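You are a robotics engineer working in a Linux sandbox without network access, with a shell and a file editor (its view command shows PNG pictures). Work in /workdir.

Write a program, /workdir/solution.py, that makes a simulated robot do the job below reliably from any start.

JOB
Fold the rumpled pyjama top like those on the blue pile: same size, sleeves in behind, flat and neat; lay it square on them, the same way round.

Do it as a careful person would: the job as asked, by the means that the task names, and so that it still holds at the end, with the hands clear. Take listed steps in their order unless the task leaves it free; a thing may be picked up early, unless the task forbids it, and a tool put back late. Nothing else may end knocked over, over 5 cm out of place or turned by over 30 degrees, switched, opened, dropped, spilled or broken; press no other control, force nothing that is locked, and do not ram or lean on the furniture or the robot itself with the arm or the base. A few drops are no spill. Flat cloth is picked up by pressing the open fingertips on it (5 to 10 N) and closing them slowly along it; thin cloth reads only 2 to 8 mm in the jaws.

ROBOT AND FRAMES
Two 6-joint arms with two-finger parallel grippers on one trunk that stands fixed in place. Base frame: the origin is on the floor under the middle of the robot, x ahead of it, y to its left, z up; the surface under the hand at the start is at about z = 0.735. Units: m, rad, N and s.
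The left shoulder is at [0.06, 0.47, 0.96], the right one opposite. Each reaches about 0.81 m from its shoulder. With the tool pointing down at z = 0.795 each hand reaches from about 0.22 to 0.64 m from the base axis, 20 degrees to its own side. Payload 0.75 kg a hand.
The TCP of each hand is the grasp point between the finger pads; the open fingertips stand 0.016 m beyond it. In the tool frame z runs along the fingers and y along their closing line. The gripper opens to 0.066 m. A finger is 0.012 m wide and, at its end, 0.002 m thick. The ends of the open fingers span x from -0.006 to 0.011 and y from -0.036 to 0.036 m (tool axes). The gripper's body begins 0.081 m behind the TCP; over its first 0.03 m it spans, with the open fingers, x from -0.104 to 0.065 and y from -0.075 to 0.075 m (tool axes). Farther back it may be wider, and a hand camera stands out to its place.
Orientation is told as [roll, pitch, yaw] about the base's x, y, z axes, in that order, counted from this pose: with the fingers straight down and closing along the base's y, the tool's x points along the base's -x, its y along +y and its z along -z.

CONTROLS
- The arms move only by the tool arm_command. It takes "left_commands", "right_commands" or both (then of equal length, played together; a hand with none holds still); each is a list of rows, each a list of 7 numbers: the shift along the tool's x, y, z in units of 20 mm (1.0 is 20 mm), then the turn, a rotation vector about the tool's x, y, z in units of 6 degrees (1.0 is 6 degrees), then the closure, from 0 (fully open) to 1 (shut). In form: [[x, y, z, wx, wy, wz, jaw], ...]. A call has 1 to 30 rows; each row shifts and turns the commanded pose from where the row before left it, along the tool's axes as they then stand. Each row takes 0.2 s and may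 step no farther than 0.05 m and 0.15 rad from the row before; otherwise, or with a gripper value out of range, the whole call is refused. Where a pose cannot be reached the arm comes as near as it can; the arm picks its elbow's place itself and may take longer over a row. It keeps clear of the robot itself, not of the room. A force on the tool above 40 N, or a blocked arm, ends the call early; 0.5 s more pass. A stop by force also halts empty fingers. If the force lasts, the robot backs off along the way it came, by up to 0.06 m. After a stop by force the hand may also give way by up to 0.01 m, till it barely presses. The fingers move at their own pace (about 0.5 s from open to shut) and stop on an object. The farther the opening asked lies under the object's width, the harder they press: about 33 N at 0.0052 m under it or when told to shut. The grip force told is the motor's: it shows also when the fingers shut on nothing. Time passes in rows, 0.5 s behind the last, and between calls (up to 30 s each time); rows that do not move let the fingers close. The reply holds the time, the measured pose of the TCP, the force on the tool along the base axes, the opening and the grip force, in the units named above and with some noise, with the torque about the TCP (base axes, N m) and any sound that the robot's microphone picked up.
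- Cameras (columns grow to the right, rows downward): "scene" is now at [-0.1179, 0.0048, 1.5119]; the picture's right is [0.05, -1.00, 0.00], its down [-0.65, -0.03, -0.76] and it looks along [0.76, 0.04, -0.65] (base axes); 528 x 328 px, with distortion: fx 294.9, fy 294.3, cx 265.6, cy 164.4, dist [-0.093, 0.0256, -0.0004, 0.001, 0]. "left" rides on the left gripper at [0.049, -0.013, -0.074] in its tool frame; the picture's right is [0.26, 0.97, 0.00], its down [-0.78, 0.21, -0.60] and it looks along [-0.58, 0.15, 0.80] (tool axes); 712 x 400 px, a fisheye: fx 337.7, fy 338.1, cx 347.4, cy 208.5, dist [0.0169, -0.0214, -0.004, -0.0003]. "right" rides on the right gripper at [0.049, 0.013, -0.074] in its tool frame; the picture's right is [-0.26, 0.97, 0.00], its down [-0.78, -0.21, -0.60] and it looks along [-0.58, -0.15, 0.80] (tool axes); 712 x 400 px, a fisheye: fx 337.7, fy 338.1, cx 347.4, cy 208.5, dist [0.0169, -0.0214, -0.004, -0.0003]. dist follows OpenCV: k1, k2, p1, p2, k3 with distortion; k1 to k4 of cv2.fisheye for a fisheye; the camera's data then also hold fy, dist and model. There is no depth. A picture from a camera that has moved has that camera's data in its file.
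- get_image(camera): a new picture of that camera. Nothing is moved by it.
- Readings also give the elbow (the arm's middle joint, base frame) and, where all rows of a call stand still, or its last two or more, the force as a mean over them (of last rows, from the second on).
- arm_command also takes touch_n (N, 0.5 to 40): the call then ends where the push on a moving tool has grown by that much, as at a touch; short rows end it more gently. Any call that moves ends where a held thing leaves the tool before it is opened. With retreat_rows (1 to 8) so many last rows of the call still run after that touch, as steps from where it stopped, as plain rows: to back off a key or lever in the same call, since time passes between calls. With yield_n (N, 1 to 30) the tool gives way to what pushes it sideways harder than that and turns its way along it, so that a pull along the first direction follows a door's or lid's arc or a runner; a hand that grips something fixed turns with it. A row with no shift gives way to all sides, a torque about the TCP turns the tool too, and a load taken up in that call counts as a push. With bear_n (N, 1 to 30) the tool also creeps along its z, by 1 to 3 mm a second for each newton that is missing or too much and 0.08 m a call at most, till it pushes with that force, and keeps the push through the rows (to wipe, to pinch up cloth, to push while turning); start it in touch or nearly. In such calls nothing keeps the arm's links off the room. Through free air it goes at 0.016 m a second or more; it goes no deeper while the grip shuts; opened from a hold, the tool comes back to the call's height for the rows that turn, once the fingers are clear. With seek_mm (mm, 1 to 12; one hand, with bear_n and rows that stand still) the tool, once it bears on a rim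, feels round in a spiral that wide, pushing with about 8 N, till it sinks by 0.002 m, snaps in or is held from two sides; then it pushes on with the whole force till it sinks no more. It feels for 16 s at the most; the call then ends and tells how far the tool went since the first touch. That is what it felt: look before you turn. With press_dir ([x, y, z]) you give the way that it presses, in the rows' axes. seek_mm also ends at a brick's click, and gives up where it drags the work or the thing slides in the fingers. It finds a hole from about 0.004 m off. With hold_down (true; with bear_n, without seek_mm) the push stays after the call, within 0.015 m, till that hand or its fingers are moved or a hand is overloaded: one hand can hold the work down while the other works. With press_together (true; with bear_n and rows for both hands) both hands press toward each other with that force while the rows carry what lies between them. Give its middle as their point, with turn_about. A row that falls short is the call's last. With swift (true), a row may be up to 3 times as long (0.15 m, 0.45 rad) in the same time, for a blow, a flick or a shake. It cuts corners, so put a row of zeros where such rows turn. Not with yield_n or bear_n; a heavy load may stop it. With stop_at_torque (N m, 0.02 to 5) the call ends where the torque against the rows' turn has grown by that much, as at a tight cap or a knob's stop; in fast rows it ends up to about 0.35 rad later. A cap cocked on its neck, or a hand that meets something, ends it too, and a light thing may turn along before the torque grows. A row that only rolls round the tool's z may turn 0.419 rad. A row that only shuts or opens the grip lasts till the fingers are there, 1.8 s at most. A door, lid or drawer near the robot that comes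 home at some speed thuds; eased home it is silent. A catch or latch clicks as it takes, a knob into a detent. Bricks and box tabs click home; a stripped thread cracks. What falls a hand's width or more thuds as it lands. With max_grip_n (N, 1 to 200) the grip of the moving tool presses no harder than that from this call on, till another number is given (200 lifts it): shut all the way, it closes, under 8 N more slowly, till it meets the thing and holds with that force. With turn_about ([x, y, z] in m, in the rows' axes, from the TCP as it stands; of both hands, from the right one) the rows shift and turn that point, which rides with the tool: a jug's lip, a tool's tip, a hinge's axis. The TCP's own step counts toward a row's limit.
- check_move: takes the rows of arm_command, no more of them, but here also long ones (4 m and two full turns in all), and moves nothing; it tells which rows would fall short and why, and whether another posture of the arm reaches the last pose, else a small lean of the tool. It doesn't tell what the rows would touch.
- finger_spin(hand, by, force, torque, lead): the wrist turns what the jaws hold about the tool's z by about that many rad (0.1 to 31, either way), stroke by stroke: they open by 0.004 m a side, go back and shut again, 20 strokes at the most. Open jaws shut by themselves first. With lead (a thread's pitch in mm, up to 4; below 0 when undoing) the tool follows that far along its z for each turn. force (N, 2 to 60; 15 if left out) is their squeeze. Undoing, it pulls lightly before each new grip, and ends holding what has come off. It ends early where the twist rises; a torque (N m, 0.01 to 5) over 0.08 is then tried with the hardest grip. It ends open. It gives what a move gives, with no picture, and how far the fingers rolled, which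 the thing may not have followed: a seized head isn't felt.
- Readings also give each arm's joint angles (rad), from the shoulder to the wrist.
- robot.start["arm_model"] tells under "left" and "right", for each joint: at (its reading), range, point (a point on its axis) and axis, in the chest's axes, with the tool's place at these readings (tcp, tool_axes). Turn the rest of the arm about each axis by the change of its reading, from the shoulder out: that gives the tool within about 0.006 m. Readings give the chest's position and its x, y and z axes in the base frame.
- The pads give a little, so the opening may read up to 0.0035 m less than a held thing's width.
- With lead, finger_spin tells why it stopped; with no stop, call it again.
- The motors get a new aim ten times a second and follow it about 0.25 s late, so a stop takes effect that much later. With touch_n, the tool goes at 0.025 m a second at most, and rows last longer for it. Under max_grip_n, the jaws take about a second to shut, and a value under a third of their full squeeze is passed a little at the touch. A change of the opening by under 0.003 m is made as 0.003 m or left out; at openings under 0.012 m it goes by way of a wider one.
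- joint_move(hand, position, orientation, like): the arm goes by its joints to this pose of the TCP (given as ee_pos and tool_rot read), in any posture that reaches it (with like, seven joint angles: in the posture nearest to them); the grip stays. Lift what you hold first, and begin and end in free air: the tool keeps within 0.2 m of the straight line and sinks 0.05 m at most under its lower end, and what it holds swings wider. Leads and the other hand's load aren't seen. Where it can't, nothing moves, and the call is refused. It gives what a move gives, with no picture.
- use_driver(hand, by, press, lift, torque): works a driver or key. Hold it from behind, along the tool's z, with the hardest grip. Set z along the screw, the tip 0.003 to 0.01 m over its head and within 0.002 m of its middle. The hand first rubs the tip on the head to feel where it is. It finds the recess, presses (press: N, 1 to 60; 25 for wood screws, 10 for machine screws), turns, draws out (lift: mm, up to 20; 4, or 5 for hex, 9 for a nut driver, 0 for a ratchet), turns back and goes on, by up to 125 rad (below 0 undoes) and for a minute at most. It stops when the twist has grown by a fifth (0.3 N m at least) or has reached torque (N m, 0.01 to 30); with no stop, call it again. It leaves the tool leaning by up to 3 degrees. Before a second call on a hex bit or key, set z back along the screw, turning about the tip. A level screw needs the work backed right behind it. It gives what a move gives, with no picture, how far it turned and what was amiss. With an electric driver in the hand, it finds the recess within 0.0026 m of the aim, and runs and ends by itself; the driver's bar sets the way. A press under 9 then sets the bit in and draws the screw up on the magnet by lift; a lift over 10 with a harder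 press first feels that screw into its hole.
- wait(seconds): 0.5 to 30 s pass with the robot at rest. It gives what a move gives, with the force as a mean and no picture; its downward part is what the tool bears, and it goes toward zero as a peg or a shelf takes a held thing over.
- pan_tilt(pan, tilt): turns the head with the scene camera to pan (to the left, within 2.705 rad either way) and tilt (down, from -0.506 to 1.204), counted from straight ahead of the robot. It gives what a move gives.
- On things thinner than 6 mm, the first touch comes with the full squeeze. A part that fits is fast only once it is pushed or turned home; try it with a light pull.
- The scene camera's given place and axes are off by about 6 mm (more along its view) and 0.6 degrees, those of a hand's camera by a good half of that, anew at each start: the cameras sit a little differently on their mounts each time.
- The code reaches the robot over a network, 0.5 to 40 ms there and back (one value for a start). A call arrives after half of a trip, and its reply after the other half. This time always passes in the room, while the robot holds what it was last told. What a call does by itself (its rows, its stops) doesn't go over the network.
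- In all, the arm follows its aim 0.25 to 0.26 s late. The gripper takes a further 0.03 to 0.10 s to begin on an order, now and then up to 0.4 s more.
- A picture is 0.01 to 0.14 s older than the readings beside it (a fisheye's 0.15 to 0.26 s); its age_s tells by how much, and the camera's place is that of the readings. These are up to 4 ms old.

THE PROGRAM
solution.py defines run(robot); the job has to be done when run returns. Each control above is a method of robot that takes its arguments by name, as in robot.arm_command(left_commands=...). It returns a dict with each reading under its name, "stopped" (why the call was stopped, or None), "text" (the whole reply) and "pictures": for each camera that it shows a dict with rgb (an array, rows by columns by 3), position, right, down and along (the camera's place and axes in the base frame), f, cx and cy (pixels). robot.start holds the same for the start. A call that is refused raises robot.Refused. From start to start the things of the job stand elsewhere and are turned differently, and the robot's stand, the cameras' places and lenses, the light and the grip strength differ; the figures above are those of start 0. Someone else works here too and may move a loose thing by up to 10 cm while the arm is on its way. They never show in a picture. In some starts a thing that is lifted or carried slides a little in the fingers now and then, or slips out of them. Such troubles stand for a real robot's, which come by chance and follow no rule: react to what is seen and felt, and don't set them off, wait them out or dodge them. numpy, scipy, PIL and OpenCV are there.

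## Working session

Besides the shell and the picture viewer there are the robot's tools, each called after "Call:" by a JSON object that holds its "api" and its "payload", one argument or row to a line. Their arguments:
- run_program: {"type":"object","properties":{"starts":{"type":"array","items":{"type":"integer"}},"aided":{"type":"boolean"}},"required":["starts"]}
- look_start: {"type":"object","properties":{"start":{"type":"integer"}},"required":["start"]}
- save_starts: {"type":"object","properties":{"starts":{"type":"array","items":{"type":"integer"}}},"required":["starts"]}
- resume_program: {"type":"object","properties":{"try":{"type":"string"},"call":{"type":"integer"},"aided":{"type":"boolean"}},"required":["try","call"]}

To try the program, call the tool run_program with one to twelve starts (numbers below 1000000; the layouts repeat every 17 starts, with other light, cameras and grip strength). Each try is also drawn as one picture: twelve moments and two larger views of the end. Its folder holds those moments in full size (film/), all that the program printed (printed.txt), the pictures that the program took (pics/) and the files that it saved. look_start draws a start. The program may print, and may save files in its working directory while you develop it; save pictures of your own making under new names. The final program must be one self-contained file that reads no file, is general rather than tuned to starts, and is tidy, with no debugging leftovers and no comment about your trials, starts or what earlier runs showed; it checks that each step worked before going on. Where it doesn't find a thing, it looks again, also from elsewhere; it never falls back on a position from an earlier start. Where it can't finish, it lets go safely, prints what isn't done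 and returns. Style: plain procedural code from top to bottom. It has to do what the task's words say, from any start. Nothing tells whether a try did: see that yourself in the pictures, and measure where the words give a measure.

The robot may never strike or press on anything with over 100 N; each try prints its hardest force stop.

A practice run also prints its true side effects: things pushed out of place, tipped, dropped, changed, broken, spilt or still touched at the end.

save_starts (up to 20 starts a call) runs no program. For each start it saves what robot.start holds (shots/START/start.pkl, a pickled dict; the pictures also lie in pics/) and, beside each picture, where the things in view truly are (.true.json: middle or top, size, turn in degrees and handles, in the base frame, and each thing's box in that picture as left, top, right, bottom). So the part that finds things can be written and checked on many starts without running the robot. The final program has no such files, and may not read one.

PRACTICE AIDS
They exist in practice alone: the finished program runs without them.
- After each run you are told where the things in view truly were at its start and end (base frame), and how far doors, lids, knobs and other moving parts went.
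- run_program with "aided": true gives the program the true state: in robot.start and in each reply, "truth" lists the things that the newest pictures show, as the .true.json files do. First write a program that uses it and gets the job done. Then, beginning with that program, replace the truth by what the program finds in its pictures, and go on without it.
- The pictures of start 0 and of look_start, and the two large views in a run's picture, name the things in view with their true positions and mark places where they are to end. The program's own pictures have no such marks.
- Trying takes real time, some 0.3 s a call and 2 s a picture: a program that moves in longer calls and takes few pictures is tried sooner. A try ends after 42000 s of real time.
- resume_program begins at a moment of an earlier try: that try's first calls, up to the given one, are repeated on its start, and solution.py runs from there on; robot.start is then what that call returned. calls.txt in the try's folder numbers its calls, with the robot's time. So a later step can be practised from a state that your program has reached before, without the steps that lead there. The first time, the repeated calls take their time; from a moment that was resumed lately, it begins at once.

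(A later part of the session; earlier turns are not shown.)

```bash
cd /workdir; ls; ls dev; ls runs | tail -20
```

```text
__pycache__
dev
pics
runs
shots
solution.py
start0
air.py
air2.py
all.py
base0.py
base1.py
build.sh
ev.sh
fake.py
fits.py
grid.py
hooks.py
hv.py
lg.sh
look.py
mont.py
old
p1_core.py
p2_table.py
p2_zfit.py
p3_air.py
p4_pinch.py
p5_fold.py
p6_pile.py
p8_begin.py
pw.py
rl.sh
seq.py
sim1.py
sim2.py
sim3.py
sm.sh
sv.py
tst.py
two.py
x10.py
x11.py
x12.py
x4.py
x5.py
x6.py
x7.py
x8.py
x9.py
xc.py
xr.py
xt.py
xv.py
zoom.py
025_start10
026_start10
027_start10
028_start0
028_start13
028_start2
028_start4
028_start5
028_start7
029_start10
030_start1
030_start3
030_start6
030_start7
030_start8
030_start9
031_start1
031_start4
031_start6
031_start9
```

```bash
cd /workdir/dev; cat x12.py; cat build.sh; wc -l p*.py
```

```text
def run(robot):
    begin(robot); rng = np.random.default_rng(1); data = []
    spy = state['robot']; orig = spy.robot.arm_command
    park()
    for k in range(70):
        leg = {}
        for h in HANDS:
            if k % 3 == 0:
                p = np.array([rng.uniform(0.3, 0.55), SIDE[h] * rng.uniform(0.16, 0.3), rng.uniform(0.86, 0.98)])
                if k % 2: p[:2] = SHOULDER[h][:2] + rng.uniform(0.5, 0.62) * direction(-SIDE[h] * rng.uniform(0.2, 0.55))
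                a = np.array([rng.uniform(-0.1, 0.5), rng.uniform(-0.3, 0.3), rng.uniform(-0.9, 0.9)])
            else:
                p = place(h) + rng.normal(0, 0.012, 3); p[2] = max(p[2], 0.85); a = angles_of(h) + rng.normal(0, 0.04, 3)
            leg[h] = (p, a)
        before = {h: (place(h).copy(), angles_of(h).copy()) for h in HANDS}
        paths = {}
        global play
        _play = play
        def rec(p, **o): paths.update(p); return _play(p, **o)
        play = rec
        ok = follow(leg, rest=int(k % 5 == 0) * 3); play = _play
        data.append({h: dict(ok=ok, rest=k % 5 == 0, path=[(before[h][0], tool_axes(h, *before[h]))] + [(q[0], tool_axes(h, q[0], q[1])) for q in paths[h]], meas=measured(h), q=state['reading'][h + '_joint angles']) for h in HANDS})
    _pickle.dump(data, open('data.pkl', 'wb'))
#!/bin/bash
cd /workdir/dev; cat p[0-8]_*.py "$@" hooks.py > ../solution.py; python3 -m py_compile ../solution.py
  329 p1_core.py
  120 p2_table.py
  124 p2_zfit.py
  205 p3_air.py
  104 p4_pinch.py
  127 p5_fold.py
  154 p6_pile.py
  108 p8_begin.py
   28 pw.py
 1299 total
```

```bash
cd /workdir/dev; cat p1_core.py
```

```text
"""Spread a rumpled pyjama top, fold it like those on the pile and lay it on them."""
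import cv2
import numpy as np
from scipy import ndimage, optimize
from scipy.spatial.transform import Rotation

HANDS = ("left", "right")
SIDE = {"left": 1.0, "right": -1.0}
OTHER = {"left": "right", "right": "left"}
SHOULDER = {"left": np.array([0.06, 0.47, 0.96]), "right": np.array([0.06, -0.47, 0.96])}
TOOL_DOWN = np.diag([-1.0, 1.0, -1.0])
UP = np.array([0.0, 0.0, 1.0])
TOOL_LENGTH = 0.2       # wrist to TCP
ARM_LENGTH = 0.606      # shoulder to wrist
WRIST_REACH = 0.588     # the same with the elbow still a little bent
TCP_REACH = 0.765
MOST_ROLL = 2.88        # of the last joint
CHEST_FRONT = 0.25      # the hands have to stay ahead of this
FULL_OPENING = 0.066
TABLE_Z = 0.735

CELL = 0.002            # the map of the table: rows run along x, columns along y
MAP_X = np.arange(0.16, 0.92, CELL)
MAP_Y = np.arange(-0.50, 0.66, CELL)
MAP_XY = np.stack(np.meshgrid(MAP_X, MAP_Y, indexing="ij"), axis=-1)

state = {}


# ---------------------------------------------------------------- geometry

def unit(v):
    return np.asarray(v, float) / (np.linalg.norm(v) + 1e-12)


def heading(v):
    return np.arctan2(v[1], v[0])


def direction(angle):
    return np.array([np.cos(angle), np.sin(angle)])


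def wrap(angle):
    return (angle + np.pi) % (2 * np.pi) - np.pi


def at(xy, z):
    return np.array([xy[0], xy[1], z])


def arm_heading(hand, point):
    return heading(np.asarray(point)[:2] - SHOULDER[hand][:2])


def tool_axes(hand, point, angles):
    """The tool's axes from its outward tilt, sideways lean and twist, all counted from the arm's own plane."""
    tilt, lean, twist = angles
    turn = Rotation.from_euler("z", arm_heading(hand, point)) * Rotation.from_euler("YXZ", [-tilt, lean, twist])
    return turn.as_matrix() @ TOOL_DOWN


def tool_angles(hand, point, axes):
    turn = Rotation.from_euler("z", -arm_heading(hand, point)) * Rotation.from_matrix(axes @ TOOL_DOWN)
    return turn.as_euler("YXZ") * [-1, 1, 1]


def posture(hand, point, tilt, lean):
    """Distance from the shoulder to the wrist, and how far the wrist bends down from the forearm."""
    offset = point - SHOULDER[hand]
    out = np.hypot(np.hypot(offset[0], offset[1]) - TOOL_LENGTH * np.sin(tilt) * np.cos(lean), TOOL_LENGTH * np.sin(lean))
    rise = offset[2] + TOOL_LENGTH * np.cos(tilt) * np.cos(lean)
    stretch = np.hypot(out, rise)
    forearm = np.arctan2(rise, out) - np.arccos(np.minimum(stretch / ARM_LENGTH, 1.0))
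    return stretch, forearm + np.pi / 2 - tilt


def within_reach(hand, point, angles):
    """The nearest pose in which the elbow and the wrist are not nearly straight and the wrist is not wound up."""
    offset = point - SHOULDER[hand]
    point = SHOULDER[hand] + offset * min(1.0, TCP_REACH / np.linalg.norm(offset))
    tilts = np.arange(-0.9, 2.3, 0.002)
    for lean in np.linspace(angles[1], 0.0, 41):
        stretch, bend = posture(hand, point, tilts, lean)
        fine = tilts[(stretch <= WRIST_REACH) & (np.hypot(bend, lean) >= 0.25) & (bend >= 0) & (bend <= 2.1)]
        if len(fine):
            break
    tilt = np.clip(angles[0], fine[0], fine[-1])
    bend = posture(hand, point, tilt, lean)[1]
    wound = np.arctan2(np.sin(lean) * np.cos(bend), np.sin(bend)) + lean / 2
    return point, np.array([tilt, lean, np.clip(angles[2], -MOST_ROLL - wound, MOST_ROLL - wound)])


def tilted(tilt):
    return np.array([tilt, 0.0, 0.0])


def leaning(hand, point, yaw, lean):
    """The angles of a tool that is turned by yaw and whose fingers then lean along a level vector, by its length."""
    turn = Rotation.from_rotvec([lean[1], -lean[0], 0.0]) * Rotation.from_euler("z", yaw)
    return tool_angles(hand, point, turn.as_matrix() @ TOOL_DOWN)


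# ---------------------------------------------------------------- motion

def measured(hand):
    reading = state["reading"]
    turn = Rotation.from_euler("xyz", reading[hand + "_tool_rot"]).as_matrix()
    return np.array(reading[hand + "_ee_pos"]), turn @ TOOL_DOWN


def aim_as_measured(hand):
    point, axes = measured(hand)
    state["aim"][hand] = (point, tool_angles(hand, point, axes))


def place(hand):
    return state["aim"][hand][0]


def angles_of(hand):
    return state["aim"][hand][1]


def holding(hand):
    return state["jaw"][hand] == 1.0 and state["reading"][hand + "_width"] > 0.0006


def closure(opening):
    return 1.0 - opening / FULL_OPENING


def play(paths, **options):
    """Run one row for each (point, angles, closure) of the hands' paths; True if all were run."""
    count = len(next(iter(paths.values())))
    for first in range(0, count, 30):
        commands = {}
        for hand, path in paths.items():
            point, axes = place(hand), tool_axes(hand, *state["aim"][hand])
            rows = []
            for next_point, angles, jaw in path[first:first + 30]:
                next_axes = tool_axes(hand, next_point, angles)
                shift = axes.T @ (next_point - point) / 0.02
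                turn = Rotation.from_matrix(axes.T @ next_axes).as_rotvec() / np.radians(6)
                rows.append([float(v) for v in (*shift, *turn, jaw)])
                point, axes = next_point, next_axes
            commands[hand + "_commands"] = rows
            state["aim"][hand], state["jaw"][hand] = (point, angles), jaw
        reply = state["reading"] = state["robot"].arm_command(**commands, **options)
        if reply["stopped"] or "out of reach" in reply["text"]:
            for hand in paths:
                aim_as_measured(hand)
            return False
    return True


def follow(*legs, step=0.048, rest=0, **options):
    """Move through waypoints; each leg maps a hand to (point, angles) or (point, angles, closure)."""
    hands = [hand for hand in HANDS if any(hand in leg for leg in legs)]
    last = {hand: np.hstack([*state["aim"][hand], state["jaw"][hand]]) for hand in hands}
    paths = {hand: [] for hand in hands}
    for leg in legs:
        fine, effort = {}, np.zeros(60)
        for hand in hands:
            goal = last[hand].copy()
            if hand in leg:
                goal[:4 + len(leg[hand])] = np.hstack(leg[hand])
            fine[hand] = np.linspace(last[hand], goal, 61)
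            for row in fine[hand][1:]:
                row[:3], row[3:6] = within_reach(hand, row[:3], row[3:6])
            turns = Rotation.from_matrix([tool_axes(hand, row[:3], row[3:6]) for row in fine[hand]])
            effort = np.max([effort, np.linalg.norm(np.diff(fine[hand][:, :3], axis=0), axis=1) / step,
                             (turns[:-1].inv() * turns[1:]).magnitude() / 0.135], axis=0)
            last[hand] = fine[hand][-1]
        effort = np.append(0.0, np.cumsum(effort + 1e-6))
        for mark in np.linspace(0, effort[-1], int(np.ceil(effort[-1])) + 1)[1:]:
            for hand in hands:
                row = np.array([np.interp(mark, effort, column) for column in fine[hand].T])
                paths[hand].append((row[:3], row[3:6], float(np.clip(row[6], 0, 1))))
    return play({hand: path + path[-1:] * rest for hand, path in paths.items()}, **options)


def settle(targets, tolerance=0.005):
    """Make up for the joints' friction: move on by what each hand is still short of its target."""
    short = {hand: point - measured(hand)[0] for hand, point in targets.items()}
    if max(np.linalg.norm(way) for way in short.values()) > tolerance:
        follow({hand: (place(hand) + way, angles_of(hand)) for hand, way in short.items()})


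def rise(hands, height):
    """Go up; a stop on the way is only the joints' friction, so go on after it."""
    goals = {hand: (place(hand) + height * UP, angles_of(hand)) for hand in hands}
    if not follow(goals):
        follow(goals)


def set_jaws(hands, *closures, **options):
    """One row for each closure, with the hands standing still."""
    return play({hand: [(*state["aim"][hand], jaw) for jaw in closures] for hand in hands}, **options)


def parked(hand):
    return np.array([0.24, SIDE[hand] * 0.50, 1.03]), tilted(0.3), 0.0


def park():
    for _ in range(3):
        if all(np.linalg.norm(place(hand) - parked(hand)[0]) < 0.001 for hand in HANDS):
            return
        follow({hand: parked(hand) for hand in HANDS})


def turn_head(pan, tilt):
    if state.get("head") != (pan, tilt):
        state["reading"] = state["robot"].pan_tilt(pan=pan, tilt=tilt)
        state["head"] = (pan, tilt)


# ---------------------------------------------------------------- pictures

def picture(camera):
    pic = dict(state["robot"].get_image(camera=camera)["pictures"][camera])
    pic["camera"] = camera
    if camera == "scene":
        pic["given"] = dict(pic)
        pic = remounted(pic, state["mount"])
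    return pic


def remounted(pic, error):
    """The picture with its camera turned and shifted on its mount."""
    axes = camera_axes(pic["given"])
    right, down, along = Rotation.from_rotvec(error[:3]).as_matrix() @ axes
    return dict(pic, right=right, down=down, along=along, position=pic["given"]["position"] + error[3:] @ axes)


def add_sighting(pic, seen, found):
    """Correct the scene camera's mount with a point that it saw at one place and a hand found at another."""
    state["sightings"].append((pic, project(pic, seen), found))

    def misfit(error):
        pixels = [(project(remounted(view, error), point) - pixel) / 1.5 for view, pixel, point in state["sightings"]]
        return np.hstack([*pixels, error[:3] / 0.012, error[3:] / 0.007])
    state["mount"] = optimize.least_squares(misfit, state["mount"], loss="soft_l1", x_scale=0.01).x


def camera_axes(pic):
    return np.stack([pic["right"], pic["down"], pic["along"]])


def project(pic, points):
    """Pixels (column, row) of points in the base frame."""
    local = (np.asarray(points, float) - pic["position"]) @ camera_axes(pic).T
    x, y, z = local[..., 0], local[..., 1], local[..., 2]
    k = pic["dist"]
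    if pic["model"] == "fisheye":
        radius = np.hypot(x, y) + 1e-9
        angle = np.minimum(np.arctan2(radius, z), 1.4)
        scale = angle * (1 + k[0] * angle ** 2 + k[1] * angle ** 4 + k[2] * angle ** 6 + k[3] * angle ** 8) / radius
        u, v = x * scale, y * scale
    else:
        x, y = x / np.maximum(z, 1e-3), y / np.maximum(z, 1e-3)
        r2 = np.minimum(x * x + y * y, 2.0)
        scale = 1 + k[0] * r2 + k[1] * r2 ** 2 + k[4] * r2 ** 3
        u = x * scale + 2 * k[2] * x * y + k[3] * (r2 + 2 * x * x)
        v = y * scale + k[2] * (r2 + 2 * y * y) + 2 * k[3] * x * y
    return np.stack([pic["f"] * u + pic["cx"], pic["fy"] * v + pic["cy"]], axis=-1)


def rays(pic, pixels):
    """Unit directions in the base frame through pixels (column, row)."""
    lens = np.array([[pic["f"], 0, pic["cx"]], [0, pic["fy"], pic["cy"]], [0, 0, 1.0]])
    undistort = cv2.fisheye.undistortPoints if pic["model"] == "fisheye" else cv2.undistortPoints
    flat = undistort(np.asarray(pixels, float).reshape(-1, 1, 2), lens, np.asarray(pic["dist"], float))[:, 0]
    result = np.column_stack([flat, np.ones(len(flat))]) @ camera_axes(pic)
    return result / np.linalg.norm(result, axis=1, keepdims=True)


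def sample(pic, image, points, outside=0.0):
    """The image's values at the pixels of an array of points."""
    pixels = project(pic, points).astype(np.float32)
    shape = pixels.shape[:-1]
    pixels = pixels.reshape(shape[0], -1, 2)
    values = cv2.remap(image.astype(np.float32), pixels[..., 0], pixels[..., 1], cv2.INTER_LINEAR,
                       borderValue=outside)
    return values.reshape(shape + image.shape[2:])


def map_points(z):
    return np.dstack([MAP_XY, np.full(MAP_XY.shape[:2], z)])


def hues(pic):
    """Blue against red and against green, as logarithms, and the brightness."""
    rgb = cv2.GaussianBlur(pic["rgb"].astype(np.float32), (0, 0), 0.7 if pic["camera"] == "scene" else 1.3) + 4
    return np.log(rgb[..., 2] / rgb[..., 0]), np.log(rgb[..., 2] / rgb[..., 1]), rgb.mean(axis=2)


def learn_table_colour(pic):
    """Each camera has its own colour cast; the bare table serves as its grey card."""
    values = sample(pic, np.dstack(hues(pic)), map_points(TABLE_Z)[80:280:3, 130:500:3]).reshape(-1, 3)
    values = values[values[:, 2] > 0.6 * np.percentile(values[:, 2], 90)]
    warm = values[values[:, 0] < np.percentile(values[:, 0], 20) + 0.12]
    state["cast"][pic["camera"]] = np.median(warm[:, :2], axis=0)


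def blueness(pic):
    """About 0 on the table, the wall and the mat, 0.5 on the cloth's outline and 1 on the cloth."""
    red, green, _ = hues(pic)
    cast = state["cast"][pic["camera"]]
    return np.minimum((red - cast[0]) / 0.92, (green - cast[1] - 0.05) / 0.43)


def lit_pixels(pic):
    """All but the robot's own black parts and deep shade."""
    light = hues(pic)[2]
    return ndimage.binary_erosion(light > 0.28 * np.percentile(light, 90), iterations=1 if pic["camera"] == "scene" else 4)


def cloth_pixels(pic):
    blue = blueness(pic)
    sure = ndimage.binary_opening(blue > 0.68, np.ones((2, 2)))
    shaded = ndimage.binary_opening(blue > 0.46, np.ones((3, 3)))
    return ndimage.binary_dilation(sure, iterations=25, mask=shaded)


def largest(mask):
    labels, count = ndimage.label(mask)
    return labels == 1 + np.argmax(np.bincount(labels.ravel())[1:]) if count else mask
```

```bash
cd /workdir/dev; cat p2_table.py p2_zfit.py
```

```text
# ---------------------------------------------------------------- the table and the pile

PILE_SIZE = np.array([0.229, 0.189])    # along and across a folded top
PILE_TOP = TABLE_Z + 0.042
THICKNESS = 0.013                       # of the freshly folded top


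def pile_top():
    return PILE_TOP + THICKNESS * state["stacked"]


def table_picture(pan=0.1):
    turn_head(pan, 0.85)
    return picture("scene")


def cloth_map(pic, z):
    """Where the plane at height z looks blue, prints and creases included."""
    points = map_points(z)
    blue = sample(pic, blueness(pic), points)
    sure = ndimage.binary_opening(blue > 0.72, np.ones((3, 3))) & (MAP_XY[..., 0] > state.get("edge", 0.0) - 0.03)
    mask = ndimage.binary_dilation(sure, iterations=6, mask=blue > 0.52)
    holes, count = ndimage.label(ndimage.binary_fill_holes(mask) & ~mask)
    small = np.bincount(holes.ravel()) < 0.007 / CELL ** 2
    return mask | (small[holes] & (holes > 0)), blue


def print_map(mask, blue):
    """The pale print within the cloth."""
    return ndimage.binary_erosion(mask, iterations=5) & (blue < 0.62)


def find_front_edge(pic):
    red, _, light = (sample(pic, layer, map_points(TABLE_Z))[:, 140:330] for layer in hues(pic))
    bare = (np.abs(red - state["cast"]["scene"][0]) < 0.2) & (light > 0.5 * np.median(light))
    return MAP_X[np.argmax(bare.mean(axis=1) > 0.5)]


def box_coordinates(centre, angle, points=MAP_XY):
    offset = points - centre
    return offset @ direction(angle), offset @ direction(angle + np.pi / 2)


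def beyond_folded_top(along, across):
    return np.maximum(np.abs(along) - PILE_SIZE[0] / 2, np.abs(across) - PILE_SIZE[1] / 2)


def find_pile(pic, near=None):
    """Middle of the pile's top and the heading of its collar: a blue rectangle with the print on one half."""
    mask, blue = cloth_map(pic, pile_top())
    layers = [layer[::2, ::2].astype(np.float32) for layer in (mask, print_map(mask, blue))]
    grid = np.stack(np.meshgrid(*[np.arange(-45, 46) * 2 * CELL] * 2, indexing="ij"), axis=-1)
    best = (-np.inf,)
    angles, allowed = np.radians(np.arange(0, 360, 5)), 1.0
    if near:
        angles = near["angle"] + np.radians(np.arange(-30, 31, 1.5))
        allowed = np.linalg.norm(MAP_XY[::2, ::2] - near["centre"], axis=-1) < 0.12
    for angle in angles:
        along, across = box_coordinates(0.0, angle, grid)
        outside = beyond_folded_top(along, across)
        rim, band = (outside < 0) & (outside > -0.025), (outside > 0.008) & (outside < 0.03)
        spot = np.abs(along + 0.05) + np.abs(across) < 0.05
        kernels = rim / rim.sum() - band / band.sum(), spot / spot.sum()
        score = allowed * sum(cv2.filter2D(layer, -1, kernel.astype(np.float32), borderType=cv2.BORDER_CONSTANT)
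                              for layer, kernel in zip(layers, kernels))
        row, column = np.unravel_index(score.argmax(), score.shape)
        best = max(best, (score.max(), MAP_X[2 * row], MAP_Y[2 * column], wrap(angle)))
    return {"score": best[0], "centre": np.array(best[1:3]), "angle": best[3]}


def pile_shadow(pic, pile, z, margin):
    """The part of the plane at height z that the pile hides from the camera."""
    hidden = np.zeros(MAP_XY.shape[:2], bool)
    eye = pic["position"]
    for level in np.linspace(TABLE_Z, pile_top(), 4):
        seen = eye[:2] + (MAP_XY - eye[:2]) * (eye[2] - level) / (eye[2] - z)
        hidden |= beyond_folded_top(*box_coordinates(pile["centre"], pile["angle"], seen)) < margin
    return hidden


def find_right_limit(pic):
    """The left end of the small things that stand to the right: they differ sharply from their surroundings."""
    light = np.clip(sample(pic, hues(pic)[2], map_points(TABLE_Z)), 0, 255).astype(np.uint8)
    around = cv2.medianBlur(light, 21).astype(float)
    busy = ndimage.uniform_filter((np.abs(light - around) > 0.2 * around).astype(float), 7) > 0.3
    busy &= ~ndimage.binary_dilation(cloth_map(pic, TABLE_Z)[0], iterations=12)
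    busy &= (np.abs(MAP_XY[..., 0] - state["edge"] - 0.22) < 0.2) & (MAP_XY[..., 1] < 0)
    return max(MAP_XY[busy][:, 1], default=MAP_Y[0])


def locate_pile(pic):
    """Look for the pile near its last place, then anywhere; True if it was found."""
    for near in (state["pile"], None):
        pile = find_pile(pic, near)
        note('pile', pile)
        if pile["score"] > 0.8:
            state["pile"] = pile
            return True
    return False


def survey(z=TABLE_Z + 0.003):
    """With the hands out of the way, look at the table: the picture, the outline of the loose top and its print."""
    park()
    for pan in (0.1, 0.4, -0.2):
        pic = table_picture(pan)
        first = remounted(state.setdefault("first_picture", pic), state["mount"])
        state["edge"] = max(find_front_edge(first), CHEST_FRONT)
        if not locate_pile(pic) and not state["pile"]:
            continue
        mask, blue = cloth_map(pic, z)
        hidden = pile_shadow(pic, state["pile"], z, 0.012)
        mask = largest(ndimage.binary_opening(mask & ~hidden, np.ones((3, 3))))
        if state["stacked"] or mask.sum() * CELL ** 2 > 0.008:
            corners = PILE_SIZE / 2 * [[1, 1], [1, -1], [-1, 1], [-1, -1]] @ direction(np.pi / 2 - state["pile"]["angle"])
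            state["lane"] = (find_right_limit(first), state["pile"]["centre"][1] + corners.min())
            return {"pic": pic, "mask": mask, "print": print_map(mask, blue), "hidden": hidden, "z": z}
    return None


# ---------------------------------------------------------------- the shape of the top

LENGTH, BODY, FOLD_LINE = 0.42, 0.155, PILE_SIZE[1] / 2      # BODY and FOLD_LINE are counted from the middle
PRINT_SPOT = (0.0, -0.152)
# One half of the outline, as (to the left, toward the collar) from the nape, with the name of the stretch before it.
OPEN_SHAPE = [((0.0, 0.0), ""), ((0.03, 0.002), "neck"), ((0.05, 0.012), "neck"), ((0.065, 0.0), "neck"),
              ((0.145, -0.036), "shoulder"), ((0.245, -0.098), "sleeve"), ((0.193, -0.178), "sleeve"),
              ((BODY, -0.165), "sleeve"), ((BODY, -LENGTH), "side"), ((0.0, -LENGTH), "hem")]
STRIP_SHAPE = OPEN_SHAPE[:4] + [((FOLD_LINE, -0.014), "shoulder"), ((FOLD_LINE, -LENGTH), "side"), ((0.0, -LENGTH), "hem")]


def on_top(fit, points):
    """Table positions of points given as (to the left, toward the collar) from the nape."""
    axes = np.stack([direction(fit["angle"] + np.pi / 2), direction(fit["angle"])])
    return fit["nape"] + (np.asarray(points) * fit["scale"]) @ axes


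def in_top(fit, points):
    along, across = box_coordinates(fit["nape"], fit["angle"], points)
    return np.stack([across, along], axis=-1) / fit["scale"]


def lookup(layer, points):
    cells = (np.asarray(points) - MAP_XY[0, 0]) / CELL
    return ndimage.map_coordinates(np.asarray(layer, float), np.moveaxis(cells, -1, 0), order=1, mode="nearest")


def depth_in(mask):
    """The distance from the outline: above 0 inside, below 0 outside."""
    return CELL * ndimage.gaussian_filter(ndimage.distance_transform_edt(mask) - ndimage.distance_transform_edt(~mask), 1)


def half_shape(side, folded):
    return STRIP_SHAPE if side in folded else OPEN_SHAPE


def outline_samples(folded):
    """Points along the outline of a top with these sides folded in, their outward normals and their (name, side)."""
    points, normals, names = [], [], []
    for side in (1, -1):
        shape = half_shape(side, folded)
        for (start, _), (end, name) in zip(shape, shape[1:]):
            edge = np.subtract(end, start)
            count = int(np.ceil(np.linalg.norm(edge) / 0.008))
            for share in (np.arange(count) + 0.5) / count:
                points.append((start + share * edge) * [side, 1])
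                normals.append(unit([-edge[1], edge[0]]) * [side, 1])
                names.append((name, side))
    return np.array(points), np.array(normals), names


def rough_fits(mask, folded, angles):
    """The best place of the shape for each angle, as (score, angle, nape)."""
    polygon = [(side * a, b + 0.2) for side in (1, -1) for (a, b), _ in half_shape(side, folded)[::side]]
    image, step = mask[::2, ::2].astype(np.float32), 2 * CELL
    for angle in angles:
        corners = on_top({"nape": 0.0, "angle": angle, "scale": 1.0}, polygon) / step + 75
        inside = cv2.fillPoly(np.zeros((151, 151), np.uint8), [np.round(corners[:, ::-1]).astype(np.int32)], 1)
        depth = ndimage.distance_transform_edt(inside) - ndimage.distance_transform_edt(1 - inside)
        kernel = np.clip(depth / 2, -1, 1) * np.clip(2 - np.abs(depth) / 3, 0, 1) + 0.3 * inside
        score = cv2.filter2D(image, -1, kernel.astype(np.float32), borderType=cv2.BORDER_CONSTANT)
        row, column = np.unravel_index(score.argmax(), score.shape)
        yield score.max(), angle, MAP_XY[2 * row, 2 * column] + 0.2 * direction(angle)


def fit_top(mask, folded=(), near_angle=None):
    """Where the top lies, and for each (name, side) how much of that stretch of its outline shows."""
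    angles = np.radians(np.arange(0, 360, 5)) if near_angle is None else near_angle + np.radians(np.arange(-30, 31, 5))
    depth = depth_in(mask)
    points, normals, names = outline_samples(folded)

    def as_fit(values):
        return {"nape": values[:2], "angle": values[2], "scale": 1 + [0.02, 0.06] * np.tanh(values[3:])}

    def showing(values, tolerance):
        inner, rim, outer = (lookup(depth, on_top(as_fit(values), points + way * normals)) for way in (-0.008, 0, 0.008))
        return (np.abs(rim) < tolerance) & (inner - outer > 0.009)

    fits = []
    for _, angle, nape in sorted(rough_fits(mask, folded, angles), key=lambda fit: -fit[0])[:6]:
        values = np.array([*nape, angle, 0.0, 0.0])
        for tolerance in (0.02, 0.012, 0.008):
            rim = points[showing(values, tolerance)]
            values = optimize.least_squares(
                lambda v: np.hstack([lookup(depth, on_top(as_fit(v), rim)) / 0.004, 2 * v[3:]]),
                values, loss="soft_l1", x_scale=[0.01, 0.01, 0.05, 1, 1], max_nfev=15).x
        shown = showing(values, np.array([0.022 if name == "side" else 0.013 for name, _ in names]))
        parts = {part: np.mean([seen for seen, name in zip(shown, names) if name == part]) for part in set(names)}
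        fits.append(dict(as_fit(values), score=showing(values, 0.008).mean(), shows=parts))
    return max(fits, key=lambda fit: fit["score"])


def edge_at(mask, fit, side, along):
    """How far from the middle line the cloth ends on one side, at this place along the top."""
    cloth = in_top(fit, MAP_XY[mask])
    return np.median([np.max(side * cloth[np.abs(cloth[:, 1] - along - way) < 0.003, 0], initial=0.0)
                      for way in np.linspace(-0.012, 0.012, 5)])


def way_out(mask, inner, angle):
    """How far it is from a spot on the cloth to its outline, along a heading."""
    along, across = box_coordinates(inner, angle, MAP_XY[mask])
    return np.median([np.max(along[np.abs(across - way) < 0.003], initial=-0.1) for way in np.linspace(-0.012, 0.012, 5)])


def tip_of(mask, way, radius=0.035):
    """The cloth's farthest point in a direction, and the middle of the cloth around that point."""
    cloth = MAP_XY[mask]
    tip = cloth[np.argmax(cloth @ way)]
    return tip, cloth[np.linalg.norm(cloth - tip, axis=1) < radius].mean(axis=0)


def best_side(fit):
    """The side of the top whose outline shows best, and how well its worst stretch does."""
    showing = {side: [fit["shows"][part, side] for part in ("shoulder", "sleeve", "side")] for side in (1, -1)}
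    side = max(showing, key=lambda side: sum(showing[side]))
    return side, min(showing[side])


def face_up(view, fit):
    near = np.linalg.norm(in_top(fit, MAP_XY[view["print"]]) - PRINT_SPOT, axis=1) < 0.05
    return near.sum() * CELL ** 2 > 0.0004
```

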